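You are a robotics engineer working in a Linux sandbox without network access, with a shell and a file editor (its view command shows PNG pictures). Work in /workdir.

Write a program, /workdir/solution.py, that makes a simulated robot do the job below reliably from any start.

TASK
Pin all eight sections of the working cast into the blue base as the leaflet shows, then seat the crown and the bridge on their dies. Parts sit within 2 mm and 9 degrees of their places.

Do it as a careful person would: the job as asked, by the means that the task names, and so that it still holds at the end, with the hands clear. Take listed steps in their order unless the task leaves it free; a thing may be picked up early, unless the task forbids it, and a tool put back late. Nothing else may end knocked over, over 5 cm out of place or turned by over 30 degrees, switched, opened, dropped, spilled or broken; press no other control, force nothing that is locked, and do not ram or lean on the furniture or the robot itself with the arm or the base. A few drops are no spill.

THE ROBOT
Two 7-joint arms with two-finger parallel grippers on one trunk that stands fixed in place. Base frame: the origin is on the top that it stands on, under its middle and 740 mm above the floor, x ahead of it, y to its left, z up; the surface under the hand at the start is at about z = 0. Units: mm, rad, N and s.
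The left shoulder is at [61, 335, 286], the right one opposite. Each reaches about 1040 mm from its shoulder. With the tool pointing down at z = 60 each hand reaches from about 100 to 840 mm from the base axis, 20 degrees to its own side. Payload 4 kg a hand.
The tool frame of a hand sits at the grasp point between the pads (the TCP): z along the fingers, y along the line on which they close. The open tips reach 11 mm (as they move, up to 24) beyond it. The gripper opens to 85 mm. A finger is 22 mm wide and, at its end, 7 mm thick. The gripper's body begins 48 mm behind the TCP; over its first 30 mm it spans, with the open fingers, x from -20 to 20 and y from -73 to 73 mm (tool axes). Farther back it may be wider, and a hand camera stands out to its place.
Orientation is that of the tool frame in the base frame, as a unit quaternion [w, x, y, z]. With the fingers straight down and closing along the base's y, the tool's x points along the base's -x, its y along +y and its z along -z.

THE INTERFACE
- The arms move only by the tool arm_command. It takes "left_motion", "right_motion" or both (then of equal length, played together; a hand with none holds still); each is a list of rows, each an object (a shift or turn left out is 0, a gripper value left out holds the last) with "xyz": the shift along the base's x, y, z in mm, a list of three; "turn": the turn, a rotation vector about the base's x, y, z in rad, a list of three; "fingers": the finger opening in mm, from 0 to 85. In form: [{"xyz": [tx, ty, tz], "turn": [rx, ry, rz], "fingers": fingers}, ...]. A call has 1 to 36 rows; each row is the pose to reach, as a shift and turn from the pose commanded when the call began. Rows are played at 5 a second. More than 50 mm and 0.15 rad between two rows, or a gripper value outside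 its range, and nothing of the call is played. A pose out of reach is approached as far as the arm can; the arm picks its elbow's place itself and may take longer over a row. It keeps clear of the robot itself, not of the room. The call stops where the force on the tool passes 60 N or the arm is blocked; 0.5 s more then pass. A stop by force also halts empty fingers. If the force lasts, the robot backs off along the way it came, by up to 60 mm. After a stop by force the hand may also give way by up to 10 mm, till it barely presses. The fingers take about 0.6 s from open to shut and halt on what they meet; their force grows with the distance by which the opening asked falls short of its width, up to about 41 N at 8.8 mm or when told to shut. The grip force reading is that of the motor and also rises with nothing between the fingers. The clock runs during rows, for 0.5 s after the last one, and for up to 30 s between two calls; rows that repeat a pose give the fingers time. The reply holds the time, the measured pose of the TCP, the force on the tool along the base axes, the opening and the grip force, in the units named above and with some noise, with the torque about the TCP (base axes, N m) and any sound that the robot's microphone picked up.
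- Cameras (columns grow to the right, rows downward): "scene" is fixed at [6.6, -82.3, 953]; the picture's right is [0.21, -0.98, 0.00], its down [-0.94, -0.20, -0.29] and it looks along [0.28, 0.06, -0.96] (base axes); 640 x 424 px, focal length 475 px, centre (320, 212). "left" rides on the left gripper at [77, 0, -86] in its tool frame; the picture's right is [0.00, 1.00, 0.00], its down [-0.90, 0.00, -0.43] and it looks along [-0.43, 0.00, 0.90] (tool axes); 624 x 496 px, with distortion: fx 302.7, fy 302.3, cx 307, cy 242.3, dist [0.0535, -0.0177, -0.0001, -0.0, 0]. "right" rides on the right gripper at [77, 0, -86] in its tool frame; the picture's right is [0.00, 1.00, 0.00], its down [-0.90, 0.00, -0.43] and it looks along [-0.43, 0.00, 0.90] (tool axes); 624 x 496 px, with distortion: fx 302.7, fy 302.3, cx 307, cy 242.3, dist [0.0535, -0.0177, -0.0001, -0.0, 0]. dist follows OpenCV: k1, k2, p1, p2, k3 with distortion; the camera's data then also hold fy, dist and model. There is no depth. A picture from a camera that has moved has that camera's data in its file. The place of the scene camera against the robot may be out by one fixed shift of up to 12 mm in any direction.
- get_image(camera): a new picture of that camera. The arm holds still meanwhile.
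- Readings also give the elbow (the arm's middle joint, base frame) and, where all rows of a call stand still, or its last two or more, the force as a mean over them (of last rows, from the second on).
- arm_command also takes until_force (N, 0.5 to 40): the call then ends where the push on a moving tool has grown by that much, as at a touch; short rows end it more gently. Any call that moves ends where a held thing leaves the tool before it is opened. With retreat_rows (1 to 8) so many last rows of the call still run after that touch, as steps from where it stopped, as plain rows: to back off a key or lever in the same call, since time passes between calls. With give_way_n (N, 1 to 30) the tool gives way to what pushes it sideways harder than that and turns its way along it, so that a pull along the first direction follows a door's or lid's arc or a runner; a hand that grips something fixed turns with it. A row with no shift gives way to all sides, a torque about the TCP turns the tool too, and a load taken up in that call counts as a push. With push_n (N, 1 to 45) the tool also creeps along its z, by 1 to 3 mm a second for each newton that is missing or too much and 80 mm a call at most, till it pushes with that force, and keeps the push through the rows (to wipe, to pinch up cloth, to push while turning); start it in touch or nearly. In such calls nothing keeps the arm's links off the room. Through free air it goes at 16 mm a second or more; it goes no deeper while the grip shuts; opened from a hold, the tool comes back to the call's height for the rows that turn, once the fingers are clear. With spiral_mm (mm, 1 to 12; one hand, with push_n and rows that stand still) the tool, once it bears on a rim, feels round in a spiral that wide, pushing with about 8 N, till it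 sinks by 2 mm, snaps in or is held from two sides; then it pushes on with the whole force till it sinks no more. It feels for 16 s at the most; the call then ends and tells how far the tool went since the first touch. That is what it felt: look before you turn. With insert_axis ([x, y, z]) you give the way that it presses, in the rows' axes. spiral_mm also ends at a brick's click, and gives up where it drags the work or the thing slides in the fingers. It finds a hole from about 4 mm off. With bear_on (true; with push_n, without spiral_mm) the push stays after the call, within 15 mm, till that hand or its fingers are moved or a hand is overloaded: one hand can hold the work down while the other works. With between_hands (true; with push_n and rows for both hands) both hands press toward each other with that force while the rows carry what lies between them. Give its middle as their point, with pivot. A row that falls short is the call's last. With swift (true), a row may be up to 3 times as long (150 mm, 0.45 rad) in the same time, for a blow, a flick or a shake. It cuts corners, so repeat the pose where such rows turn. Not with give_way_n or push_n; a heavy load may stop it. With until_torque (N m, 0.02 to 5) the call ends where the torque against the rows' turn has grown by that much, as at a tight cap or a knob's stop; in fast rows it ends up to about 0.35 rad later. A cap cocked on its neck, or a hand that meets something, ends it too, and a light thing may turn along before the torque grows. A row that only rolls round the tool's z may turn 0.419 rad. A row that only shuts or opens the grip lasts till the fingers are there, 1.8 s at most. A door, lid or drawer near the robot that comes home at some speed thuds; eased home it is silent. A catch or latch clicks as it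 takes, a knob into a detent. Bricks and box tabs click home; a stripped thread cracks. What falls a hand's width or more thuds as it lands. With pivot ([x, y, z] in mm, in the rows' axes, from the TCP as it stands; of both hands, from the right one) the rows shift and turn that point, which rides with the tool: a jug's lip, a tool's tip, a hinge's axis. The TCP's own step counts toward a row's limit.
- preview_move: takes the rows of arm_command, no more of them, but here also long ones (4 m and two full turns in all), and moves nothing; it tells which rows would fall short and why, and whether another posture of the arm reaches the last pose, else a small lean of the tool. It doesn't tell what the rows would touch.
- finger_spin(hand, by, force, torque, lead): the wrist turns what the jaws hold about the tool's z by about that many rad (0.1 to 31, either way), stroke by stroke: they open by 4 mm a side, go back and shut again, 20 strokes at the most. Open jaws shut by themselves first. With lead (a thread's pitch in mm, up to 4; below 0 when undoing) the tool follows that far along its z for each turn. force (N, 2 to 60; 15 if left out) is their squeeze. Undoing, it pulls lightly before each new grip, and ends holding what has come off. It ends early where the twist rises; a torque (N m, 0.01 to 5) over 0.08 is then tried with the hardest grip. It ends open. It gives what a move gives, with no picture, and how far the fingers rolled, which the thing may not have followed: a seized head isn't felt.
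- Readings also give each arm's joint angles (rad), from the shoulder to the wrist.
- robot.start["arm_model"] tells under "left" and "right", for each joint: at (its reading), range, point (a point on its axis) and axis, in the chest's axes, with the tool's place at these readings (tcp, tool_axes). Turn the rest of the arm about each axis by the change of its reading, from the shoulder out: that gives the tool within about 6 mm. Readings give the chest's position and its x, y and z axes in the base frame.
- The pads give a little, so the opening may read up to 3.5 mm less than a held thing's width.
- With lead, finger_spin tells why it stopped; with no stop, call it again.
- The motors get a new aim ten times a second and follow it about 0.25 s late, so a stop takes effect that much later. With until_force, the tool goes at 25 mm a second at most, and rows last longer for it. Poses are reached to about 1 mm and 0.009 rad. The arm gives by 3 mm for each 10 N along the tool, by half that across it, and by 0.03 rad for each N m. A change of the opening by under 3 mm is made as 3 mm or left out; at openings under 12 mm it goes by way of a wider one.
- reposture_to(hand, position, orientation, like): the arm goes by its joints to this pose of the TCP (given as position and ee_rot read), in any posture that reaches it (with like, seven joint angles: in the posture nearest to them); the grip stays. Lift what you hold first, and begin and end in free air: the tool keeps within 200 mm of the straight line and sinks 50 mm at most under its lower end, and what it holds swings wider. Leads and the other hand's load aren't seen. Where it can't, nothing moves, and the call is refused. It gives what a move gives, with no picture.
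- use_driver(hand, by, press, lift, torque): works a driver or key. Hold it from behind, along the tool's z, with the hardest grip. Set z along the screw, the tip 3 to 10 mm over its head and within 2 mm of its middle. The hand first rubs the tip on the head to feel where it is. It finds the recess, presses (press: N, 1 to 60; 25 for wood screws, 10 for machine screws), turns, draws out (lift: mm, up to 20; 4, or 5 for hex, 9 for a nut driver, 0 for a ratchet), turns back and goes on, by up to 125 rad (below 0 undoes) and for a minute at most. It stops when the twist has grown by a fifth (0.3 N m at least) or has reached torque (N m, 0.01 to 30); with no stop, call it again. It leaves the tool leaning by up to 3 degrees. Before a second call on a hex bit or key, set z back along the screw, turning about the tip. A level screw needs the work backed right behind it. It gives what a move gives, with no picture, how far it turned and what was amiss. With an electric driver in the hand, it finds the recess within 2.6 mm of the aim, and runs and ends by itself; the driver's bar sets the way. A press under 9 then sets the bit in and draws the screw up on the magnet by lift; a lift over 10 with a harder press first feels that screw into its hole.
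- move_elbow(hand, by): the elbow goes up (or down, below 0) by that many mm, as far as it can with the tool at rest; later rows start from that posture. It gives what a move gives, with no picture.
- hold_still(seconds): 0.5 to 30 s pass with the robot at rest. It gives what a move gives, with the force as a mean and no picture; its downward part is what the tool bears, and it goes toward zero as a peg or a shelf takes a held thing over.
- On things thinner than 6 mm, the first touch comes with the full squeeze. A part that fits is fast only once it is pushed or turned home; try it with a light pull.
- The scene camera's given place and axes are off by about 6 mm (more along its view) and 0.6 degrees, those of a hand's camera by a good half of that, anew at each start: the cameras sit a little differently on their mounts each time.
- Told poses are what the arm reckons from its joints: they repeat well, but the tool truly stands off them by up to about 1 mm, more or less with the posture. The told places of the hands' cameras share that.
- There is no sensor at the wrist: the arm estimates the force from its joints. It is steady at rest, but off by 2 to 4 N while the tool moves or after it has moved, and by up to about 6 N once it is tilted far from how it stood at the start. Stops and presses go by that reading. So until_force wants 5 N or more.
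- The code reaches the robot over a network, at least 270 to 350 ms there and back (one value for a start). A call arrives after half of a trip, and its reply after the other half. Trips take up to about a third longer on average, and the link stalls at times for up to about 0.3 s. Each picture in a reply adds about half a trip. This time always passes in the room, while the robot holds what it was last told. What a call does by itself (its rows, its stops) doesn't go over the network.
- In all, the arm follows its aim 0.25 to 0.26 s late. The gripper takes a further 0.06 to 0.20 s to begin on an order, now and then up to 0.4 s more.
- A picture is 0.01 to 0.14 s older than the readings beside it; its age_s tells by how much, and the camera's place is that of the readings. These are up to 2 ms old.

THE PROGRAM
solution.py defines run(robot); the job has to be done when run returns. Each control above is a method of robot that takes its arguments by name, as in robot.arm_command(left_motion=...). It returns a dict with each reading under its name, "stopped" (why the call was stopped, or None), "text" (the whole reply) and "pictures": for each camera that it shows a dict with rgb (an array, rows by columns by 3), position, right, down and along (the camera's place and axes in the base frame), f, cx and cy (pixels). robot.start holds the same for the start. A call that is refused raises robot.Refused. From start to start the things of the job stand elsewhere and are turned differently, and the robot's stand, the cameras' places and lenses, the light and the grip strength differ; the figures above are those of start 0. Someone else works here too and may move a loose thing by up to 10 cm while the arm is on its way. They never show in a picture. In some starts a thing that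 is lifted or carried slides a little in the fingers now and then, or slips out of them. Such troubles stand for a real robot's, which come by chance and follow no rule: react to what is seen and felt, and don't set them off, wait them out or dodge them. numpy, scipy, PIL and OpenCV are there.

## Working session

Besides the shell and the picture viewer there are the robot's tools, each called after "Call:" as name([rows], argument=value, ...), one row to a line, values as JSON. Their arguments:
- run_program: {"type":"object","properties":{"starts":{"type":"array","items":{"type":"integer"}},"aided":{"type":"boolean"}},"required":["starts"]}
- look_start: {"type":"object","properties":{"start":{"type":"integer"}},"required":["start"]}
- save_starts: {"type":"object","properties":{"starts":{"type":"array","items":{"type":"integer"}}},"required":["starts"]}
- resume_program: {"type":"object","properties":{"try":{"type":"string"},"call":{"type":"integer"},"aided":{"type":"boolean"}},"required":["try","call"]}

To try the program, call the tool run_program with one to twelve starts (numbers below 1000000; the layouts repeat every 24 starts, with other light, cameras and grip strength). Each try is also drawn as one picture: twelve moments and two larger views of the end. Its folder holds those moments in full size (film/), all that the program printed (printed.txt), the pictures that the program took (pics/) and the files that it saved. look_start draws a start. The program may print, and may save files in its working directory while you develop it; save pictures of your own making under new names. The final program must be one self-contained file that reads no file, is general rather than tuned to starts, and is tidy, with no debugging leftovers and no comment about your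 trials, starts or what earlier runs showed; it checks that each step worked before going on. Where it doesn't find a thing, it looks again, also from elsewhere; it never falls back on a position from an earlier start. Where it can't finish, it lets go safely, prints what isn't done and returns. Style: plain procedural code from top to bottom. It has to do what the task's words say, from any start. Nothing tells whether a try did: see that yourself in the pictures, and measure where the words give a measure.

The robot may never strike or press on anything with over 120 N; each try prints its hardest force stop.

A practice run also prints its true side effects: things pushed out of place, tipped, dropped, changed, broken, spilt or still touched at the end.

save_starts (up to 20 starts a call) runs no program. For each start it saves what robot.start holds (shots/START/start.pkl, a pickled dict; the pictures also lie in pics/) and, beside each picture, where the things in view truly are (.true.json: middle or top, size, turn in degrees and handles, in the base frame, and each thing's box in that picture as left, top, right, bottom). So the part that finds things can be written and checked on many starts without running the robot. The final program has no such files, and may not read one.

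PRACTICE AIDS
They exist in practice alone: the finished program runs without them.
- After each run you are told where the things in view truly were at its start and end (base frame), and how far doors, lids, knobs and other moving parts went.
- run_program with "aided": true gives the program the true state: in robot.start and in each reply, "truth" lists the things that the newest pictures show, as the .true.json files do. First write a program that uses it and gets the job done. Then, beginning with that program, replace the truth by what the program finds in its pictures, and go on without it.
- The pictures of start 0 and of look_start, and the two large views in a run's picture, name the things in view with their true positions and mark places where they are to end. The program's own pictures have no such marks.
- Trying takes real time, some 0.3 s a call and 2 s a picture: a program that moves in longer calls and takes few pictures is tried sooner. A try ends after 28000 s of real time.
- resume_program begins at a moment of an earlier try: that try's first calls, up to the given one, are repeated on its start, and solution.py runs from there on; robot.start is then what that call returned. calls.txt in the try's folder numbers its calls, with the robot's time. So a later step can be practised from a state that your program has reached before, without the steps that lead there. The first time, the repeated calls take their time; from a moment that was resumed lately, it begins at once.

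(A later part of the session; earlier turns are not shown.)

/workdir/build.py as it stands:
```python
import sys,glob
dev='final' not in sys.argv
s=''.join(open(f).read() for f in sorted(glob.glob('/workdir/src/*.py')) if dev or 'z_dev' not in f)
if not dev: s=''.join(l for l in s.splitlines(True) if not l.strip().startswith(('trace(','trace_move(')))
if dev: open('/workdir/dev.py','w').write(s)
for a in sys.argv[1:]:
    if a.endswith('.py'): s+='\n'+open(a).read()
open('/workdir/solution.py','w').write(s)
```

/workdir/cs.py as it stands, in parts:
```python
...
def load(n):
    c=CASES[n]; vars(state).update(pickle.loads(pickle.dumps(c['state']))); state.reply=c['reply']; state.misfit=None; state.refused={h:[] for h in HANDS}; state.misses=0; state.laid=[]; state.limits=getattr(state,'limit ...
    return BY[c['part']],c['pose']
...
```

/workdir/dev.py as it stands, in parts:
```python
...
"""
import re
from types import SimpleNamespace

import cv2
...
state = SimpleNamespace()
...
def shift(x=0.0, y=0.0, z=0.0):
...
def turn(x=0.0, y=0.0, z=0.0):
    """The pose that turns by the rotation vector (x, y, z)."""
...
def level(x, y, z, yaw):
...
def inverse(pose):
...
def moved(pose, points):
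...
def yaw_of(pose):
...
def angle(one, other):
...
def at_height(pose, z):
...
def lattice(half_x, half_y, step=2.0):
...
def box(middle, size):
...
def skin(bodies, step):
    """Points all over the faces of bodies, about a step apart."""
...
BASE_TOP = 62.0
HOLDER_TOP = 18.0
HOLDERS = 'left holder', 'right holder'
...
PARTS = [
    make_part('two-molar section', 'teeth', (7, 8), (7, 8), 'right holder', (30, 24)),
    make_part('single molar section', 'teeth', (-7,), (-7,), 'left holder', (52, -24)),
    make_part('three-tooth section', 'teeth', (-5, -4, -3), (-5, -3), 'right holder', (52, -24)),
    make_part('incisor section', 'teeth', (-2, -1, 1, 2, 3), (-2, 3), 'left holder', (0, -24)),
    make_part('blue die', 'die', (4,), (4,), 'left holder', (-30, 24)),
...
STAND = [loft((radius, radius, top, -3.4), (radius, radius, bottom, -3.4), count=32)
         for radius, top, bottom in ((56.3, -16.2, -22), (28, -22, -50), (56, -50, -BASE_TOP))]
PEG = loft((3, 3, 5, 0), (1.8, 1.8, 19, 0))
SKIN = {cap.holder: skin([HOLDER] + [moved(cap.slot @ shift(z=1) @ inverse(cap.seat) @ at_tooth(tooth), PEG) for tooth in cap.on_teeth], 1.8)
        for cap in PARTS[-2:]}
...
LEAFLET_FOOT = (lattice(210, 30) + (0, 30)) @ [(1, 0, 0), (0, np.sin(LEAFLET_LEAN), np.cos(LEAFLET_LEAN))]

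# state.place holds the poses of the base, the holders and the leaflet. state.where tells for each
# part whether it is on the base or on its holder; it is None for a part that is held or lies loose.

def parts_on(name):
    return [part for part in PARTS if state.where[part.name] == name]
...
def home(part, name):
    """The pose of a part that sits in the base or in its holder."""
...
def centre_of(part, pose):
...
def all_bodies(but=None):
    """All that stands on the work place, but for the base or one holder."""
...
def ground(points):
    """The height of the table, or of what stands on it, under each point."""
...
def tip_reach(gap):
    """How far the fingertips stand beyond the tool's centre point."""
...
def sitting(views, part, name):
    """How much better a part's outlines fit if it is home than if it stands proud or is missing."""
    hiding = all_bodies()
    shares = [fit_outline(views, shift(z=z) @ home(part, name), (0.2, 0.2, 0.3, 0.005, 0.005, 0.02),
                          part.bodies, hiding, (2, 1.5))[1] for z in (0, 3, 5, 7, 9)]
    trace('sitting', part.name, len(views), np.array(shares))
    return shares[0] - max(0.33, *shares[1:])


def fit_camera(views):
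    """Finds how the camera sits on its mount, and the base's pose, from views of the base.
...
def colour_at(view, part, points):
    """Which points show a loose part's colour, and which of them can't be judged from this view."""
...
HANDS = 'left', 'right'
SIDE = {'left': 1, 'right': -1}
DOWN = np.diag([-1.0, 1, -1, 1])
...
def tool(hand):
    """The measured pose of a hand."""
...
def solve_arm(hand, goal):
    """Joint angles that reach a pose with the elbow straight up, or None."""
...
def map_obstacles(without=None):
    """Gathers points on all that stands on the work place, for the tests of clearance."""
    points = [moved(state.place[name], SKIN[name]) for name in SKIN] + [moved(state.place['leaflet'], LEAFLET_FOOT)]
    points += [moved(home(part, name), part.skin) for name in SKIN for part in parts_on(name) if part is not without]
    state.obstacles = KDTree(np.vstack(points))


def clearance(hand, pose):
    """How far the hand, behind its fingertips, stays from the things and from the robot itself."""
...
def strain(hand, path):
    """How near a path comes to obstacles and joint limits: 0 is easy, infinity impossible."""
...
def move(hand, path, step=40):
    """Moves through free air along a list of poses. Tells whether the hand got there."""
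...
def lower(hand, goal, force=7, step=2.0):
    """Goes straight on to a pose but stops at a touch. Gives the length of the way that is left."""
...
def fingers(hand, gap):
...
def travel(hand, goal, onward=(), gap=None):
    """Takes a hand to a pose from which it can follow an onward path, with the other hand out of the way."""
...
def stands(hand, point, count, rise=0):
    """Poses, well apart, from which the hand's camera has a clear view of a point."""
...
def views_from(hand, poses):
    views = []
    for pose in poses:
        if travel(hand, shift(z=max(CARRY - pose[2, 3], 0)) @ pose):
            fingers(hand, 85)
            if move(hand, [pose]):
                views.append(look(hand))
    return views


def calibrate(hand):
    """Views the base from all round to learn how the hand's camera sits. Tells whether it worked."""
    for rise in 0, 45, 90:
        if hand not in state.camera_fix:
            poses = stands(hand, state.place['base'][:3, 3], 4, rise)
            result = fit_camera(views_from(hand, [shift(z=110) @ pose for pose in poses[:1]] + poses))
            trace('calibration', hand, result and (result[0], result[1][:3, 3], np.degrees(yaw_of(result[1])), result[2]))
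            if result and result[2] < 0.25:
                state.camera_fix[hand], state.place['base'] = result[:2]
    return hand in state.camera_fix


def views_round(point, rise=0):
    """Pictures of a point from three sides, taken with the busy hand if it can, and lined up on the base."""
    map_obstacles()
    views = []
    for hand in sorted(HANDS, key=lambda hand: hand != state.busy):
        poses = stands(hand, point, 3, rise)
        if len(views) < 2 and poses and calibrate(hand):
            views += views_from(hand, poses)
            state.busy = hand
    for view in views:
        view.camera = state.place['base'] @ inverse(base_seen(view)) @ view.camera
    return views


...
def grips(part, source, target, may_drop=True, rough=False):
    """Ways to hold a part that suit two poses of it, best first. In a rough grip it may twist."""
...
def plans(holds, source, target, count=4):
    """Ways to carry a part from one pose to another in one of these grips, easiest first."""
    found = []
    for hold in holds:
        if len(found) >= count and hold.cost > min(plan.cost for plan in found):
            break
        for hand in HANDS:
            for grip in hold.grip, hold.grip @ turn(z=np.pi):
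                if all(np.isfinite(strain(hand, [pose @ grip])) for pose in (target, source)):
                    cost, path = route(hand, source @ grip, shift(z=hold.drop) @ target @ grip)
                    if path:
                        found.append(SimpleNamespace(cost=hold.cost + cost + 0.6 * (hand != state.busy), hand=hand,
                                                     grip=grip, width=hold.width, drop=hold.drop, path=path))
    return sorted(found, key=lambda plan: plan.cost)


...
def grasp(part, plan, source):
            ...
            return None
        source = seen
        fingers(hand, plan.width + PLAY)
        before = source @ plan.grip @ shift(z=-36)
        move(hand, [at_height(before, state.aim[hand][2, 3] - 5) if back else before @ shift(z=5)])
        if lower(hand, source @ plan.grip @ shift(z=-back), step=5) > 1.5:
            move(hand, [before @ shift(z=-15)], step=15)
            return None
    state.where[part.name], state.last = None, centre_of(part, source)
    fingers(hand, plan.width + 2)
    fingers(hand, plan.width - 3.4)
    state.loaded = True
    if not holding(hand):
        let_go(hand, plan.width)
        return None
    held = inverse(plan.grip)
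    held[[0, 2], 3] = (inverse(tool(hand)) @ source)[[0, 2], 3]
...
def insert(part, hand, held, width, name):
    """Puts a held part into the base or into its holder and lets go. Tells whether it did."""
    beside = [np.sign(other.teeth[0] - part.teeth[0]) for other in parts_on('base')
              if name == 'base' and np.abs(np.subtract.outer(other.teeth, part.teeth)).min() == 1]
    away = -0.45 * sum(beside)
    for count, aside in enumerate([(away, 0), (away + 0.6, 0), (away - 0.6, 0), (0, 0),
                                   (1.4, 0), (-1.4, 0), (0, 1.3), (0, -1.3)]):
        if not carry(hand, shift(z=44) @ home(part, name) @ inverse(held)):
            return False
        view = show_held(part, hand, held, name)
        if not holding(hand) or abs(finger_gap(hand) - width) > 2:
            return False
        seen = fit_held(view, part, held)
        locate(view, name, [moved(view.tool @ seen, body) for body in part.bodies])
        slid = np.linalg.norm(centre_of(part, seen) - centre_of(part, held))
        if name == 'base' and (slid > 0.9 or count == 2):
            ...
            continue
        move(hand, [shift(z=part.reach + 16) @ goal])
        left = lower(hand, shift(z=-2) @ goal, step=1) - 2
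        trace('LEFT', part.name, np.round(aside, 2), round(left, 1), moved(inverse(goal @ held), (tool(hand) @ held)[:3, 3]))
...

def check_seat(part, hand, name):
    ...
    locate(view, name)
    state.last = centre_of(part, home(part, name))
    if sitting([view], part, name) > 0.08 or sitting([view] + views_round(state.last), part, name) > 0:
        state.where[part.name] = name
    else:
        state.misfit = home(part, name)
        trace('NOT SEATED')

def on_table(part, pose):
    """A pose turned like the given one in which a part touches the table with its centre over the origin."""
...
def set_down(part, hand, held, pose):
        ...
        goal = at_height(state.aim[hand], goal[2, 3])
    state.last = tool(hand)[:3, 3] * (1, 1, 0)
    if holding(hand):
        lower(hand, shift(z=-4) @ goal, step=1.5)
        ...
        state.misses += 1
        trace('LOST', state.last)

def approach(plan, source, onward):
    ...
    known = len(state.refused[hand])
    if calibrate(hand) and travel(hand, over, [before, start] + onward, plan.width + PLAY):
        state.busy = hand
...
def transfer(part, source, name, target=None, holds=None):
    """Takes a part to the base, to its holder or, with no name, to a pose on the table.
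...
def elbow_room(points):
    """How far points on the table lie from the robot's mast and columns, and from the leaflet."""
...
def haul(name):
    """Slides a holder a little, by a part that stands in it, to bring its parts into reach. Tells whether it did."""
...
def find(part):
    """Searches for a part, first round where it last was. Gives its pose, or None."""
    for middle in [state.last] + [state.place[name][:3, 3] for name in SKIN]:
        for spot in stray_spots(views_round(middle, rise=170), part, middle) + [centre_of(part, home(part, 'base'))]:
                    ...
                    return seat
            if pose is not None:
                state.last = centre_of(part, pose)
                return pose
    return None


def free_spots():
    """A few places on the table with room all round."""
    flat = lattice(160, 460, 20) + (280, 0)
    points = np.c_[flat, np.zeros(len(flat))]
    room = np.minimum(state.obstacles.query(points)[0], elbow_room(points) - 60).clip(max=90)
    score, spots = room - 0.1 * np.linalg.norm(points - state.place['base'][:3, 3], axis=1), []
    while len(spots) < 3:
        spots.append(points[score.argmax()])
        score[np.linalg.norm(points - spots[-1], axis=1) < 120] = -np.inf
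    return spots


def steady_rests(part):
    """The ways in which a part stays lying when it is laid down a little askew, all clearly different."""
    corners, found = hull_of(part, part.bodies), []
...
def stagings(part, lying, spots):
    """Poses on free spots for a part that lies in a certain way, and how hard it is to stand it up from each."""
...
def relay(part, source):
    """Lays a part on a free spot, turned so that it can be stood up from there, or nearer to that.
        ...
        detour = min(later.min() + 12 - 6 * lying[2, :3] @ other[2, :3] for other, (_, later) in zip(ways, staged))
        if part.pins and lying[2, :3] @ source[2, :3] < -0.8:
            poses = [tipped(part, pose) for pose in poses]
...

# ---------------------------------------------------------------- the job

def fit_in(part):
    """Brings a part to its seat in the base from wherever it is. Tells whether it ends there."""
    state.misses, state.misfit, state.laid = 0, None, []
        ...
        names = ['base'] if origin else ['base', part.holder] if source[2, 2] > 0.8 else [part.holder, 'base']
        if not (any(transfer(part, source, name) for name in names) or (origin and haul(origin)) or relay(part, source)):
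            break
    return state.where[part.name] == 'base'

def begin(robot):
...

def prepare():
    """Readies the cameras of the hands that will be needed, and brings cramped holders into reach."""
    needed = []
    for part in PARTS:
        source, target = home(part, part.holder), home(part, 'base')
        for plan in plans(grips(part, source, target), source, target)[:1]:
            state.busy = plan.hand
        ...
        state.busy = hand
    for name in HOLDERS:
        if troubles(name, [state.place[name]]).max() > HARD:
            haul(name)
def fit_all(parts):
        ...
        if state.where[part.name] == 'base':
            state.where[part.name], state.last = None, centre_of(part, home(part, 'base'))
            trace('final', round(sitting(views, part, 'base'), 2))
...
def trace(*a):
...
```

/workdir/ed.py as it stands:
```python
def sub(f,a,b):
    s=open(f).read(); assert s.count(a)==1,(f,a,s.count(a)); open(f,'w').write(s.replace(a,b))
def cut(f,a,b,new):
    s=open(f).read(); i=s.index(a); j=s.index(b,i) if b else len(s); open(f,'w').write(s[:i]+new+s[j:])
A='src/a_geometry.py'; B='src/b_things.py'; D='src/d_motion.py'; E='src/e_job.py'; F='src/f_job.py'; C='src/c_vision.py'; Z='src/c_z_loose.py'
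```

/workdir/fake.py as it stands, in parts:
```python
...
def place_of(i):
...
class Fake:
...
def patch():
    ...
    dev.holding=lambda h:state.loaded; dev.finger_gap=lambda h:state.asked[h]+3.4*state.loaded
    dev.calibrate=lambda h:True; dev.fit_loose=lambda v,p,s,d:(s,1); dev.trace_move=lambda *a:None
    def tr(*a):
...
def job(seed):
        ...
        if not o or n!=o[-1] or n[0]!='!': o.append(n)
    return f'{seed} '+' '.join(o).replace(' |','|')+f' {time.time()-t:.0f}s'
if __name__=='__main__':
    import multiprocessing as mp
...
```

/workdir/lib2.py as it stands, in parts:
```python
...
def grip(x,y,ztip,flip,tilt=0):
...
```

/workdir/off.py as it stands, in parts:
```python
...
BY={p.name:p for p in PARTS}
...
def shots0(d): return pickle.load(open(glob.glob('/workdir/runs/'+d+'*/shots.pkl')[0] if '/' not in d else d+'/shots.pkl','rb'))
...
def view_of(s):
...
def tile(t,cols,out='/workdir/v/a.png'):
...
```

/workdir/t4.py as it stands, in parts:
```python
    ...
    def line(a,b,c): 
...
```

```bash
cd /workdir && export OMP_NUM_THREADS=1; cat > e10.py <<'E'
from ed import *
# --- crown on its holder
sub(C,'''    hiding = all_bodies()
    shares = [''','''    if part.name == 'crown' and name != 'base':
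        # It mirrors the black holder and loses its outline there, so its colour has to tell.
        top = moved(home(part, name), part.skin[part.skin[:, 2] > 21])
        return np.mean([colour_at(view, part, top)[0] for view in views]) - 0.6 if views else -1
    hiding = all_bodies()
    shares = [''')
# --- last known pose
sub(F,"state.where[part.name], state.last = None, centre_of(part, source)","state.where[part.name], state.last = None, source")
sub(F,'''    state.last = centre_of(part, home(part, name))
    if sitting([view], part, name) > 0.08 or sitting([view] + views_round(state.last), part, name) > 0:''',
'''    state.last = home(part, name)
    if (sitting([view], part, name) > 0.08
            or sitting([view] + views_round(centre_of(part, state.last)), part, name) > 0):''')
sub(F,"        state.misfit = home(part, name)\n","        state.misfit = state.last\n")
sub(F,"    state.last = tool(hand)[:3, 3] * (1, 1, 0)\n","    state.last = at_height(tool(hand) @ held, 0)\n")
sub(F,"trace('LOST', state.last)","trace('LOST', state.last[:3, 3])")
sub(F,"    for middle in [state.last] + [","    for middle in [centre_of(part, state.last)] + [")
sub(F,'''            if pose is not None:
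                state.last = centre_of(part, pose)
                return pose
''','''            if pose is not None:
                # The crown looks alike after half a turn; the lesser turn since it was last known is the likelier.
                twins = [pose, pose @ turn(z=np.pi)] if part.name == 'crown' else [pose]
                state.last = min(twins, key=lambda twin: angle(twin, state.last))
                return state.last
''')
sub(F,"state.where[part.name], state.last = None, centre_of(part, home(part, 'base'))","state.where[part.name], state.last = None, home(part, 'base')")
# --- no wedging in the holder
sub(F,'''    away = -0.45 * sum(beside)
''','''    away = -0.45 * sum(beside)
    # Pushed into its holder the wrong way round, a pin would wedge and take the holder along; so it drops in.
    end = 6.5 if part.pins and name != 'base' else -2
''')
sub(F,"left = lower(hand, shift(z=-2) @ goal, step=1) - 2","left = lower(hand, shift(z=end) @ goal, step=1) + end")
# --- spots
cut(F,'def free_spots','def steady_rests','''def free_spots():
    """A few places with room all round, on the strip of the table where the base and the holders stand."""
    strip = lattice(440, 180, 20) - (0, 60)
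    points = moved(state.place['base'], np.c_[strip, np.full(len(strip), -BASE_TOP)])
    room = np.minimum(state.obstacles.query(points)[0], elbow_room(points) - 40).clip(max=70)
    score = room - 0.15 * np.hypot(points[:, 0] - 330, np.maximum(np.abs(points[:, 1]) - 250, 0))
    spots = []
    while len(spots) < 5:
        spots.append(points[score.argmax()])
        score[np.linalg.norm(points - spots[-1], axis=1) < 110] = -np.inf
    return spots


''')
sub(B,"\n\n\n# state.place holds",'''
# A fence, in the base's frame, that keeps the hands from whatever stands at the back of the table.
FENCE = np.insert(lattice(600, 60, 10), 1, 240, axis=1)


# state.place holds''')
sub(E,'''    points = [moved(state.place[name], SKIN[name]) for name in SKIN] + [moved(state.place['leaflet'], LEAFLET_FOOT)]
''','''    points = [moved(state.place[name], SKIN[name]) for name in SKIN]
    points += [moved(state.place['leaflet'], LEAFLET_FOOT), moved(state.place['base'], FENCE)]
''') if "LEAFLET_FOOT)]" in open(E).read() else sub(D,'''    points = [moved(state.place[name], SKIN[name]) for name in SKIN] + [moved(state.place['leaflet'], LEAFLET_FOOT)]
''','''    points = [moved(state.place[name], SKIN[name]) for name in SKIN]
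    points += [moved(state.place['leaflet'], LEAFLET_FOOT), moved(state.place['base'], FENCE)]
''')
# --- both cameras are readied at the start
cut(E,'def calibrate','def views_round','''def calibrate(hand):
    """Views the base from all round to learn how the hand's camera sits. Without that a hand isn't used."""
    for rise in 0, 45, 90:
        poses = stands(hand, state.place['base'][:3, 3], 4, rise)
        result = fit_camera(views_from(hand, [shift(z=110) @ pose for pose in poses[:1]] + poses))
        trace('calibration', hand, result and (result[0], result[1][:3, 3], np.degrees(yaw_of(result[1])), result[2]))
        if result and result[2] < 0.25:
            state.camera_fix[hand], state.place['base'] = result[:2]
            state.busy = hand
            return


''')
sub(E,"for hand in sorted(HANDS, key=lambda hand: hand != state.busy):","for hand in sorted(state.camera_fix, key=lambda hand: hand != state.busy):")
sub(E,"if len(views) < 2 and poses and calibrate(hand):","if len(views) < 2 and poses:")
sub(E,"        for hand in HANDS:\n            for grip in hold.grip","        for hand in state.camera_fix:\n            for grip in hold.grip")
sub(F,"if calibrate(hand) and travel(","if travel(")
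cut(F,'def prepare','    for name in HOLDERS:\n        if troubles','''def prepare():
    """Readies the hands' cameras, that of the hand nearer to the base last, and brings cramped holders into reach."""
    map_obstacles()
    for hand in sorted(HANDS, key=lambda hand: SIDE[hand] * state.place['base'][1, 3]):
        calibrate(hand)
''')
# --- relay: going round in circles costs more each time
sub(F,'''        if part.pins and lying[2, :3] @ source[2, :3] < -0.8:''','''        detour += 5 * sum(lying[2, :3] @ old[2, :3] > 0.85 for old in state.laid + [source])
        if part.pins and lying[2, :3] @ source[2, :3] < -0.8:''')
sub(F,'''

# ---------------------------------------------------------------- the job
''','''

def sweeps(part, source):
    """Strokes of the shut fingers that push a loose part out of a narrow place: cost, hand and poses, easiest first."""
    map_obstacles()
    points = moved(source, part.whole[::5])
    tips = skin([box((0, 0, -19), (22, 15, 38))], 3)
    floor = HOLDER_TOP * (points[:, 2].min() > HOLDER_TOP - 3)
    found = []
    for yaw in np.radians(range(0, 360, 15)):
        way = level(*points.mean(0)[:2], floor, yaw)
        rooms = np.array([state.obstacles.query(points + along * way[:3, 0])[0].min() for along in range(5, 46, 5)])
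        if rooms.min() < 0.9 or rooms[-1] < 8:
            continue
        alongs = moved(inverse(way), points)[:, 0].min() + np.arange(-15, 34, 6)
        for aside, lean, spin in product((0, 5, -5, 10, -10), (0, 0.2, -0.2, 0.45, -0.45), range(4)):
            tip = shift(y=aside) @ turn(x=lean) @ turn(z=spin * np.pi / 2) @ DOWN
            tip = shift(z=1.5 - moved(tip, tips)[:, 2].min()) @ tip
            stroke = [way @ shift(x=along) @ tip for along in alongs]
            if all(state.obstacles.query(moved(pose, tips), distance_upper_bound=1.4)[0].min() > 2 for pose in stroke):
                poses = [pose @ shift(z=-tip_reach(0)) for pose in stroke[::4]]
                cost = abs(aside) / 6 + abs(lean) + 10 / rooms[-1]
                found += [(cost + strain(hand, poses), hand, poses) for hand in state.camera_fix]
    return sorted([item for item in found if np.isfinite(item[0])], key=lambda item: item[0])


def sweep(part, source):
    """Pushes a part that can't be gripped where it lies into the open. Tells whether there was a way to try."""
    for _, hand, poses in sweeps(part, source)[:40:5]:
        above = [pose @ shift(z=-100) for pose in poses]
        trace('SWEEP', hand, poses[0][:3, 3], poses[-1][:3, 3], poses[0][:3, 2])
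        if travel(hand, above[0], poses + above[-1:], 0):
            fingers(hand, 0)
            if lower(hand, poses[0], step=3) < 1.5:
                lower(hand, poses[-1], force=10, step=1.5)
            move(hand, [state.aim[hand] @ shift(z=-100)], step=15)
            state.busy, state.laid = hand, []
            return True
    return False


# ---------------------------------------------------------------- the job
''')
sub(F,'''        if not (any(transfer(part, source, name) for name in names) or (origin and haul(origin)) or relay(part, source)):
''','''        if not (any(transfer(part, source, name) for name in names) or (origin and haul(origin))
                or relay(part, source) or (not origin and sweep(part, source))):
''')
sub(A,"import re\n","import re\nfrom itertools import product\n")
sub('fake.py',"dev.calibrate=lambda h:True;","dev.calibrate=lambda h:(state.camera_fix.update({h:np.zeros(6)}),setattr(state,'busy',h));")
sub('cs.py',"state.laid=[];","state.laid=[]; [state.camera_fix.setdefault(h,np.zeros(6)) for h in HANDS];")
E
python e10.py && python build.py && cat > t56.py <<'E'
from cs import *
for n in sys.argv[1:]:
    part,src=load(int(n)); t=time.time(); R=sweeps(part,src)
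    print(n,len(R),[(round(c,1),h[0],p[0][:3,3].round(),p[-1][:3,3].round(),p[0][:3,2].round(1)) for c,h,p in R[:1]],round(time.time()-t))
for run,pics in (('030_start55',((100,101),(108,),(109,110,111))),('030_start63',((67,),(68,),(86,),(87,88,89),(72,73,74)))):
    S=shots0(run)
    for P in pics:
        V=[view_of(S[n]) for n in P]; state.where['crown']=None; print(P,round(sitting(V,BY['crown'],'left holder'),2),end='; ')
E
python t56.py 20 21 54 60
```

```text
20 0 [] 1
21 0 [] 0
54 0 [] 0
60 0 [] 0
(100, 101) -0.6; (108,) 0.4; (109, 110, 111) 0.36; (67,) 0.33; (68,) 0.4; (86,) 0.36; (87, 88, 89) 0.37; (72, 73, 74) -0.6; 
```

```bash
cd /workdir && export OMP_NUM_THREADS=1; cat > e11.py <<'E'
from ed import *
sub(B,"(56, -50, -BASE_TOP)","(55, -50, -BASE_TOP)")
sub(F,'''        rooms = np.array([state.obstacles.query(points + along * way[:3, 0])[0].min() for along in range(5, 46, 5)])
        if rooms.min() < 0.9 or rooms[-1] < 8:
            continue
''','''        rooms = np.array([state.obstacles.query(points + along * way[:3, 0])[0] for along in range(0, 41, 5)])
        rubbing, room = (rooms < 1.2).mean(1), rooms[-1].min()
        if rubbing.max() > rubbing[0] + 0.05 or room < 6:
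            continue
''')
sub(F,"10 / rooms[-1]","10 / room + 10 * rubbing.max()")
E
python e11.py; python build.py; cat > t56.py <<'E'
from cs import *
for n in sys.argv[1:]:
    part,src=load(int(n)); t=time.time(); R=sweeps(part,src)
    print(n,centre_of(part,src).round(),len(R),[(round(c,1),h[0],p[0][:3,3].round(),p[-1][:3,3].round(),p[0][:3,2].round(1)) for c,h,p in R[:1]],round(time.time()-t))
    points=moved(src,part.whole[::5])
    if not R:
      for yaw in np.radians(range(0,360,15)):
        rooms=np.array([state.obstacles.query(points+a*np.array([np.cos(yaw),np.sin(yaw),0]))[0] for a in range(0,41,5)]); r=(rooms<1.2).mean(1)
        print(f'{np.degrees(yaw):.0f}:{r[0]:.2f},{r.max():.2f},{rooms[-1].min():.0f}',end=' ')
      print()
E
python t56.py 20 21 54 60
```

```text
20 [ 200. -134.    6.] 0 [] 1
0:0.00,0.30,0 15:0.00,0.20,0 30:0.00,0.09,0 45:0.00,0.00,8 60:0.00,0.00,17 75:0.00,0.00,25 90:0.00,0.00,31 105:0.00,0.00,33 120:0.00,0.00,24 135:0.00,0.00,14 150:0.00,0.00,3 165:0.00,0.01,1 180:0.00,0.10,0 195:0.00,0.12,0 210:0.00,0.24,0 225:0.00,0.07,0 240:0.00,0.05,3 255:0.00,0.15,0 270:0.00,0.26,0 285:0.00,0.28,0 300:0.00,0.29,0 315:0.00,0.28,0 330:0.00,0.27,0 345:0.00,0.28,0 
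21 [ 307. -184.    4.] 0 [] 0
0:0.09,0.12,1 15:0.09,0.12,4 30:0.09,0.11,5 45:0.09,0.12,4 60:0.09,0.11,1 75:0.09,0.12,0 90:0.09,0.12,0 105:0.09,0.18,0 120:0.09,0.36,0 135:0.09,0.31,0 150:0.09,0.31,0 165:0.09,0.30,0 180:0.09,0.29,0 195:0.09,0.34,0 210:0.09,0.32,0 225:0.09,0.35,0 240:0.09,0.18,0 255:0.09,0.13,4 270:0.09,0.09,13 285:0.09,0.09,15 300:0.09,0.09,5 315:0.09,0.09,1 330:0.09,0.12,0 345:0.09,0.12,0 
54 [ 219. -150.    6.] 0 [] 0
0:0.11,0.27,0 15:0.11,0.15,0 30:0.11,0.11,0 45:0.11,0.18,0 60:0.11,0.23,0 75:0.11,0.24,0 90:0.11,0.19,0 105:0.11,0.20,0 120:0.11,0.20,0 135:0.11,0.24,0 150:0.11,0.26,0 165:0.11,0.14,0 180:0.11,0.11,0 195:0.11,0.11,9 210:0.11,0.11,6 225:0.11,0.15,1 240:0.11,0.19,0 255:0.11,0.27,0 270:0.11,0.28,0 285:0.11,0.26,0 300:0.11,0.26,0 315:0.11,0.27,0 330:0.11,0.27,0 345:0.11,0.26,0 
60 [ 223. -261.    7.] 11 [(np.float64(2.8), 'l', array([ 242., -274.,   27.]), array([ 195., -262.,   27.]), array([ 0.1,  0.2, -1. ]))] 1
```

```bash
cd /workdir && export OMP_NUM_THREADS=1; cat > e12.py <<'E'
from ed import *
cut(F,"        alongs = moved(inverse(way), points)","    return sorted([item for item in found",'''        ahead, across, _ = moved(inverse(way), points).T
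        for aside, lean, spin in product(range(-15, 16, 3), (0, 0.2, -0.2, 0.45, -0.45), range(2)):
            tip = shift(y=aside) @ turn(x=lean) @ turn(z=spin * np.pi / 2) @ DOWN
            x, y, z = moved(tip, tips).T
            low = y[z < z.min() + 6]
            lane = (across > low.min() - 2) & (across < low.max() + 2)
            if lane.mean() < 0.4:
                continue
            stroke = [way @ shift(ahead[lane].min() - x.max() + along, 0, 1.5 - z.min()) @ tip for along in range(-3, 38, 5)]
            if all(state.obstacles.query(moved(pose, tips), distance_upper_bound=1.4)[0].min() > 2 for pose in stroke):
                for hand, flip in product(state.camera_fix, (0, np.pi)):
                    poses = [pose @ turn(z=flip) @ shift(z=-tip_reach(0)) for pose in stroke[::4]]
                    cost = strain(hand, poses) + abs(lean) - 2 * lane.mean() + 10 / room + 10 * rubbing.max()
                    found.append((cost, hand, poses))
''')
E
python e12.py; python build.py; sed -i '/if not R/,$d' t56.py; python t56.py 20 21 54 60
```

```text
20 [ 200. -134.    6.] 0 [] 0
21 [ 307. -184.    4.] 0 [] 0
54 [ 219. -150.    6.] 0 [] 0
60 [ 223. -261.    7.] 22 [(np.float64(0.2), 'l', array([ 237., -274.,   27.]), array([ 199., -264.,   27.]), array([ 0.1,  0.2, -1. ]))] 1
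```

```bash
cd /workdir && export OMP_NUM_THREADS=1; cat > t57.py <<'E'
from cs import *
T=[]
for n,yaws in (20,(45,60,75,90)),(21,(270,285)),(54,(195,210)):
    part,src=load(n); map_obstacles(); points=moved(src,part.whole[::5]); tips=skin([box((0,0,-19),(22,15,38))],3)
    c=points.mean(0); im=np.full((400,400,3),255,np.uint8); px=lambda p:(int(200-(p[1]-c[1])*3),int(200-(p[0]-c[0])*3))
    O=state.obstacles.data
    for p in O[(np.linalg.norm(O-c,axis=1)<110)&(O[:,2]<47)]: cv2.circle(im,px(p),0,(0,0,0) if p[2]<20 else (0,160,255),-1)
    for p in points: cv2.circle(im,px(p),1,(255,0,0),-1)
    for yaw in yaws:
        way=level(*c[:2],0,np.radians(yaw)); ahead,across,_=moved(inverse(way),points).T; best=[]
        cv2.line(im,px(c),px(moved(way,(40,0,0))),(0,200,0))
        for aside,lean,spin in product(range(-15,16,3),(0,.2,-.2,.45,-.45),range(2)):
            tip=shift(y=aside)@turn(x=lean)@turn(z=spin*np.pi/2)@DOWN; x,y,z=moved(tip,tips).T; low=y[z<z.min()+6]
            lane=(across>low.min()-2)&(across<low.max()+2)
            if lane.mean()<.2: continue
            st=[way@shift(ahead[lane].min()-x.max()+a,0,1.5-z.min())@tip for a in range(-3,38,5)]
            d=[state.obstacles.query(moved(p,tips))[0].min() for p in st]; best.append((round(min(d),1),aside,lean,spin,round(lane.mean(),2),np.round(d).astype(int).tolist()))
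        print(n,yaw,*[tuple(map(str,b)) for b in sorted(best)[-1:]])
    T.append(im)
tile(T,3)
E
python t57.py
```

```text
20 45 ('4.3', '15', '0', '1', '0.36', '[4, 9, 12, 12, 12, 12, 12, 12, 13]')
20 60 ('2.2', '3', '0', '0', '0.89', '[3, 2, 2, 2, 2, 2, 2, 2, 3]')
20 75 ('2.9', '9', '0', '0', '0.51', '[3, 3, 3, 3, 3, 4, 5, 6, 8]')
20 90 ('1.1', '15', '-0.2', '0', '0.22', '[1, 1, 2, 3, 3, 4, 7, 11, 14]')
21 270 ('0.6', '6', '-0.2', '1', '0.84', '[1, 1, 1, 1, 1, 2, 2, 2, 4]')
21 285 ('1.1', '6', '-0.45', '0', '0.51', '[1, 1, 1, 1, 2, 3, 4, 6, 7]')
54 195 ('0.4', '15', '0', '1', '0.36', '[1, 0, 1, 0, 0, 0, 0, 0, 0]')
54 210 ('0.4', '-6', '-0.2', '0', '0.76', '[1, 1, 0, 0, 1, 1, 0, 0, 0]')
```

View /workdir/v/a.png

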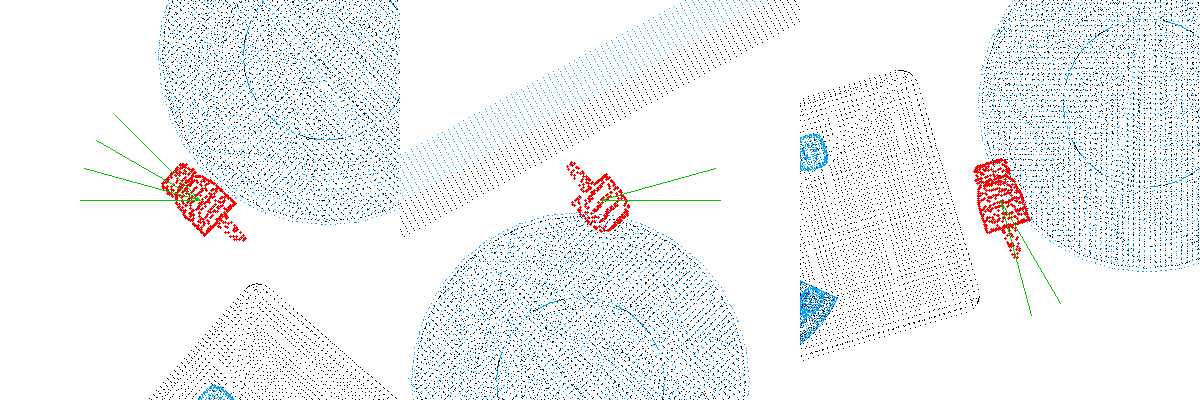

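```bash
cd /workdir && export OMP_NUM_THREADS=1; cat > t58.py <<'E'
from cs import *
import dev
_s=dev.strain; R=[]
def st(hand,poses):
    r=_s(hand,poses); R.append((round(min(clearance(hand,p) for p in poses),1),hand[0],poses[0][:3,2].round(1).tolist(),poses[0][:3,1].round(1).tolist(),r)); return r
dev.strain=st
part,src=load(int(sys.argv[1])); sweeps(part,src); print(len(R)); [print(r) for r in sorted(R)[-6:]]
E
python t58.py 20;  python t58.py 21
```

```text
16
(np.float64(-9.2), 'r', [0.2, -0.1, -1.0], [-0.9, 0.3, -0.2], inf)
(np.float64(-9.2), 'r', [0.2, -0.1, -1.0], [0.9, -0.3, 0.2], inf)
(np.float64(-5.5), 'l', [0.4, -0.1, -0.9], [-0.9, 0.2, -0.4], inf)
(np.float64(-5.5), 'l', [0.4, -0.1, -0.9], [0.9, -0.2, 0.4], inf)
(np.float64(-5.5), 'r', [0.4, -0.1, -0.9], [-0.9, 0.2, -0.4], inf)
(np.float64(-5.5), 'r', [0.4, -0.1, -0.9], [0.9, -0.2, 0.4], inf)
0
```

```bash
cd /workdir && export OMP_NUM_THREADS=1; python - <<'E'
from ed import *
sub(F,"product(range(-15, 16, 3), (0, 0.2, -0.2, 0.45, -0.45), range(2))","product(range(-16, 17, 2), (0, 0.15, -0.15, 0.3, -0.3, 0.5, -0.5), range(2))")
sub(F,"if lane.mean() < 0.4:","if lane.mean() < 0.25:")
E
python build.py; python t56.py 20 21 54 60; python t58.py 20
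```

```text
20 [ 200. -134.    6.] 12 [(np.float64(1.3), 'l', array([ 174., -137.,   25.]), array([ 202., -109.,   25.]), array([ 0.,  0., -1.]))] 1
21 [ 307. -184.    4.] 0 [] 0
54 [ 219. -150.    6.] 0 [] 0
60 [ 223. -261.    7.] 73 [(np.float64(0.3), 'l', array([ 206., -260.,   27.]), array([ 241., -280.,   27.]), array([ 0.1,  0.1, -1. ]))] 1
68
(np.float64(5.0), 'l', [0.1, -0.1, -1.0], [-0.7, -0.7, -0.0], np.float64(0.580735168206429))
(np.float64(5.0), 'l', [0.1, -0.1, -1.0], [0.7, 0.7, -0.0], np.float64(0.580735168206429))
(np.float64(5.0), 'r', [0.0, 0.0, -1.0], [-0.7, -0.7, 0.0], inf)
(np.float64(5.0), 'r', [0.0, 0.0, -1.0], [0.7, 0.7, 0.0], inf)
(np.float64(5.0), 'r', [0.1, -0.1, -1.0], [-0.7, -0.7, -0.0], inf)
(np.float64(5.0), 'r', [0.1, -0.1, -1.0], [0.7, 0.7, -0.0], inf)
```

```bash
cd /workdir && export OMP_NUM_THREADS=1; cat > t59.py <<'E'
"""Planning of the recovery for random falls."""
from fake import *
def setup(seed):
    g=np.random.default_rng(seed); begin(Fake()); state.place=place_of(seed%24); state.camera_fix={h:np.zeros(6) for h in HANDS}
    k=g.integers(10); part=PARTS[k]
    for p in PARTS[:k]: state.where[p.name]='base'
    state.where[part.name]=None; state.misses,state.misfit,state.laid=0,None,[]; map_obstacles(); R=steady_rests(part)
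    while 1:
        c=home(part,part.holder)[:3,3]+g.uniform(-.1,.8)*(home(part,'base')-home(part,part.holder))[:3,3]+g.normal(0,45,3)
        src=level(*c[:2],0,g.uniform(0,7))@R[g.integers(len(R))]; pts=moved(src,part.whole[::3]); h=ground(pts)
        if h.max()==h.min()<20 or (h.max()<47 and h.mean()<20 and (np.hypot(*(moved(inverse(state.place['base']),pts)[:,:2]+(0,3.4)).T)>55).all() and not (abs(h-18)<1).any()):
            src=shift(z=h.min())@src
            if elbow_room(pts).min()>8 and state.obstacles.query(moved(src,part.whole[part.whole@src[2,:3]+src[2,3]>h.min()+2.5]))[0].min()>1.2: return part,src
def sim(seed):
    part,src=setup(seed); t=time.time(); o=f'{seed} {part.name[:7]} {src[2,:3].round().astype(int)}'; box={}
    def transfer(part,source,name,target=None,holds=None):
        nonlocal o
        target=home(part,name) if name else target
        w=plans(holds or grips(part,source,target),source,target)
        if not w: return False
        q=w[0]; state.busy=q.hand
        o+=f" >{(name or '')[:1] or target[2,:3].round().astype(int)}{q.hand[0]}{q.cost:.0f}"; box['to']=name,target; return True
    dev.transfer=transfer; dev.trace=lambda *a:None
    for k in range(7):
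        names=['base',part.holder] if src[2,2]>.8 else [part.holder,'base']
        if not (any(transfer(part,src,nm) for nm in names) or relay(part,src)):
            w=sweeps(part,src)
            if not w: o+=f' STUCK {centre_of(part,src).round()} {elbow_room(src[None,:3,3]).round()}'; break
            d=(w[0][2][-1]-w[0][2][0])[:3,3]*.85; src=shift(*d)@src; src=shift(z=ground(src[None,:3,3])[0]%46-moved(src,part.whole)[:,2].min())@src; o+=' SWEEP'; map_obstacles(); continue
        if box['to'][0]: break
        src=box['to'][1]
        if src[2,2]>.9 and part.pins:
            ax=np.cross(src[:3,2],(0,0,1)); ax/=np.linalg.norm(ax); src=shift(*centre_of(part,src)[:2])@on_table(part,turn(*-1.29*ax)@src)
    else: o+=' LOOP'
    return o.replace('[ ','[').replace('  ',' ').replace('  ',' ')+f' {time.time()-t:.0f}s'
if __name__=='__main__':
    import multiprocessing as mp
    A=[n for a in sys.argv[1:] for n in (range(*map(int,a.split(':'))) if ':' in a else [int(a)])]
    for r in mp.Pool(2).imap(sim,A): print(r,flush=True)
E
timeout 560 python t59.py 0:120 > v/t59.txt; wc -l v/t59.txt; grep -E 'STUCK|LOOP|SWEEP' v/t59.txt; awk '{n=gsub(/>/,">"); c[n]++} END{for(k in c) print k,c[k]}' v/t59.txt
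```

```text
20 v/t59.txt
1 blue di [0 1 0] >[0 1 0]r14 >[0 1 0]r3 >[0 1 0]r3 SWEEP SWEEP SWEEP SWEEP LOOP 243s
6 blue di [0 -1 0] >[0 -1 0]l3 >[0 -1 0]l2 >[0 -1 0]l2 >[0 -1 0]l2 SWEEP SWEEP SWEEP LOOP 197s
13 bridge [0 1 0] >[0 1 0]l6 >[0 1 0]l4 >[0 1 0]l4 >[0 1 0]l4 SWEEP SWEEP SWEEP LOOP 210s
18 bridge [0 -1 0] STUCK [261. 132. 6.] [116.] 22s
0 1
1 3
2 8
3 3
4 5
```

```bash
cd /workdir && export OMP_NUM_THREADS=1; cat > t60.py <<'E'
from t59 import *
for seed in sys.argv[1:]:
    part,src=setup(int(seed))
    print(seed,part.name,'base',state.place['base'][:2,3].round(),'slot',home(part,part.holder)[:2,3].round(),round(np.degrees(yaw_of(home(part,part.holder)))),[s[:2].round().astype(int).tolist() for s in free_spots()])
    for lying in steady_rests(part):
        p=level(*free_spots()[0],0)@lying; o=f'  {lying[2,:3].round(1)} best {stagings(part,lying,free_spots())[1].min():.1f} from {len(grips(part,src,p,may_drop=False))}'
        for name in 'base',part.holder:
            t=home(part,name); H=grips(part,p,t); o+=f' | {name[0]}'
            for h in H[:6]:
                ln=[round(np.degrees(np.arccos(-(q@h.grip)[2,2].clip(-1,1)))) for q in (p,t)]
                o+=f' {ln[0]}/{ln[1]}:'
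                for hand in HANDS:
                    for f in 0,np.pi:
                        g=t@h.grip@turn(z=f); j=solve_arm(hand,g); lim=state.limits[hand]
                        o+='c' if clearance(hand,g)<=0 else 'r' if j is None else str(1+np.minimum(j-lim[:,0],lim[:,1]-j).argmin()) if np.minimum(j-lim[:,0],lim[:,1]-j).min()<.015 else '+'
        print(o)
E
python t60.py 1 6 13 18 & python - <<'E'
import cProfile,pstats,sys
sys.path.insert(0,'/workdir')
from t59 import *
cProfile.run('sim(2)','/tmp/p'); pstats.Stats('/tmp/p').sort_stats('cumtime').print_stats(14)
E
wait
```

```text
Mon Dec 28 17:13:31 2026    /tmp/p

         205781 function calls (205560 primitive calls) in 1.599 seconds

   Ordered by: cumulative time
   List reduced from 254 to 14 due to restriction <14>

   ncalls  tottime  percall  cumtime  percall filename:lineno(function)
        1    0.000    0.000    1.599    1.599 {built-in method builtins.exec}
        1    0.000    0.000    1.599    1.599 <string>:1(<module>)
        1    0.000    0.000    1.599    1.599 /workdir/t59.py:14(sim)
    213/1    0.000    0.000    1.553    1.553 {built-in method builtins.any}
        2    0.000    0.000    1.553    0.777 /workdir/t59.py:26(<genexpr>)
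        1    0.000    0.000    1.553    1.553 /workdir/t59.py:16(transfer)
        1    0.002    0.002    1.338    1.338 /workdir/dev.py:1235(grips)
       34    0.015    0.000    1.306    0.038 /workdir/dev.py:1204(best_grip)
      170    0.807    0.005    1.111    0.007 /workdir/dev.py:1175(finger_depths)
        1    0.001    0.001    0.215    0.215 /workdir/dev.py:1252(plans)
      140    0.003    0.000    0.144    0.001 /workdir/dev.py:916(strain)
        3    0.001    0.000    0.144    0.048 /workdir/dev.py:952(route)
      212    0.034    0.000    0.124    0.001 /workdir/dev.py:900(clearance)


1 blue die base [254. 194.] slot [237. 402.] -54 [[325, -148], [270, 53], [262, -247], [247, -66], [184, -165]]
  [ 1.  -0.1  0. ] best 6.0 from 0 | b | l 66/24:++++ 58/32:7+++ 50/40:7+++ 42/48:7+++ 34/56:7c+c 26/64:cccc
  [-1.  -0.1 -0. ] best 6.1 from 0 | b | l 66/24:44rr 50/40:++rr 58/32:44rr 42/48:++rr 34/56:c+cr 26/64:c+cr
  [ 0.  -0.9 -0.4] best 9.4 from 0 | b 49/64:c+c4 57/56:c+c+ 65/48:++7+ | l 57/56:cccc 65/48:cccc 49/64:cccc
  [-0.   0.9 -0.4] best inf from 0 | b | l
6 blue die base [ 255. -100.] slot [242. 139.] -101 [[324, 238], [231, -239], [386, 337], [246, 320], [299, 59]]
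  [ 1.  -0.1  0. ] best 6.2 from 0 | b | l 66/24:++++ 58/32:++++ 50/40:+++7 42/48:+++7 34/56:+c4c 26/64:cccc
  [-1.  -0.1 -0. ] best 5.9 from 0 | b | l 66/24:44++ 50/40:44++ 58/32:44++ 42/48:44rr 34/56:c+cr 26/64:c+cr
  [ 0.  -0.9 -0.4] best inf from 18 | b 49/64:cccc 57/56:cccc 65/48:cccc | l 57/56:cccc 65/48:cccc 49/64:cccc
  [-0.   0.9 -0.4] best inf from 0 | b | l
13 bridge base [ 252. -200.] slot [ 219. -362.] -89 [[323, 238], [339, 98], [241, 160], [159, 83], [133, -157]]
  [0. 0. 1.] best 3.2 from 0 | b 0/0:++44 8/8:++++ 8/8:++44 16/16:++++ 24/24:++++ 16/16:++44 | r 0/0:++44 8/8:rr44 8/8:7+44 0/0:++44 16/16:rr44 24/24:rr++
  [-0. -0. -1.] best inf from 0 | b | r
  [ 0.1 -1.   0.2] best inf from 0 | b | r 40/40:cccc 48/32:cccc 56/24:cccc 32/48:cccc 24/56:cccc 16/64:cccc
  [ 0.1  1.  -0.2] best inf from 4 | b | r 60/40:cccc
18 bridge base [254. 198.] slot [220. 113.] -120 [[324, -163], [287, -42], [242, -241], [205, -120], [132, 142]]
  [0. 0. 1.] best 3.2 from 0 | b 0/0:++++ 8/8:++++ 8/8:44++ 16/16:++++ 24/24:++++ 16/16:44++ | r 0/0:++++ 8/8:++++ 8/8:+++7 0/0:++++ 16/16:++++ 24/24:++++
  [-0. -0. -1.] best inf from 0 | b | r
  [ 0.1 -1.   0.2] best inf from 0 | b | r 64/16:44++
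  [ 0.1  1.  -0.2] best 8.9 from 0 | b | r 60/40:++++
```

```bash
cd /workdir && ls && wc -l src/*.py && cat build.py && cat ed.py
```

```text
ba0.py
ba1.py
ba2.py
ba3.py
ba4.pkl
ba4.py
ba5.py
base_fit.pkl
base_rect.pkl
build.py
cases.pkl
cs.py
dev.py
dots0.pkl
e1.py
e10.py
e11.py
e12.py
e2.py
e3.py
e4.py
e5.py
e6.py
e7.py
e8.py
e9.py
ed.py
edge0.py
err.py
exp
fake.py
falls.pkl
falls.py
falls_fit.pkl
gaps.py
h0.py
h1.py
hviews.pkl
layouts.pkl
lg.py
lib0.py
lib1.py
lib2.py
mkcases.py
mkresume.py
mksurvey.py
model0.py
mont.py
off.py
old
pics
rec.py
runs
sheet.py
shots
slots.py
solution.py
src
start0
summ.py
survey.pkl
t1.py
t10.py
t11.py
t12.py
t13.py
t14.py
t15.py
t16.py
t17.py
t18.py
t19.py
t2.py
t20.py
t21.py
t22.py
t23.py
t24.py
t25.py
t26.py
t27.py
t28.py
t29.py
t3.py
t30.py
t31.py
t32.py
t33.py
t4.py
t40.py
t41.py
t42.py
t43.py
t44.py
t45.py
t46.py
t47.py
t48.py
t49.py
t5.py
t50.py
t51.py
t52.py
t53.py
t54.py
t55.py
t56.py
t57.py
t58.py
t59.py
t6.py
t60.py
t7.py
t8.py
t9.py
v
vh.py
vh2.py
vis0.py
  111 src/a_geometry.py
  193 src/b_things.py
  387 src/c_vision.py
  146 src/c_z_loose.py
  252 src/d_motion.py
  180 src/e_job.py
  512 src/f_job.py
   31 src/z_dev.py
 1812 total
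import sys,glob
dev='final' not in sys.argv
s=''.join(open(f).read() for f in sorted(glob.glob('/workdir/src/*.py')) if dev or 'z_dev' not in f)
if not dev: s=''.join(l for l in s.splitlines(True) if not l.strip().startswith(('trace(','trace_move(')))
if dev: open('/workdir/dev.py','w').write(s)
for a in sys.argv[1:]:
    if a.endswith('.py'): s+='\n'+open(a).read()
open('/workdir/solution.py','w').write(s)
def sub(f,a,b):
    s=open(f).read(); assert s.count(a)==1,(f,a,s.count(a)); open(f,'w').write(s.replace(a,b))
def cut(f,a,b,new):
    s=open(f).read(); i=s.index(a); j=s.index(b,i) if b else len(s); open(f,'w').write(s[:i]+new+s[j:])
A='src/a_geometry.py'; B='src/b_things.py'; D='src/d_motion.py'; E='src/e_job.py'; F='src/f_job.py'; C='src/c_vision.py'; Z='src/c_z_loose.py'
```

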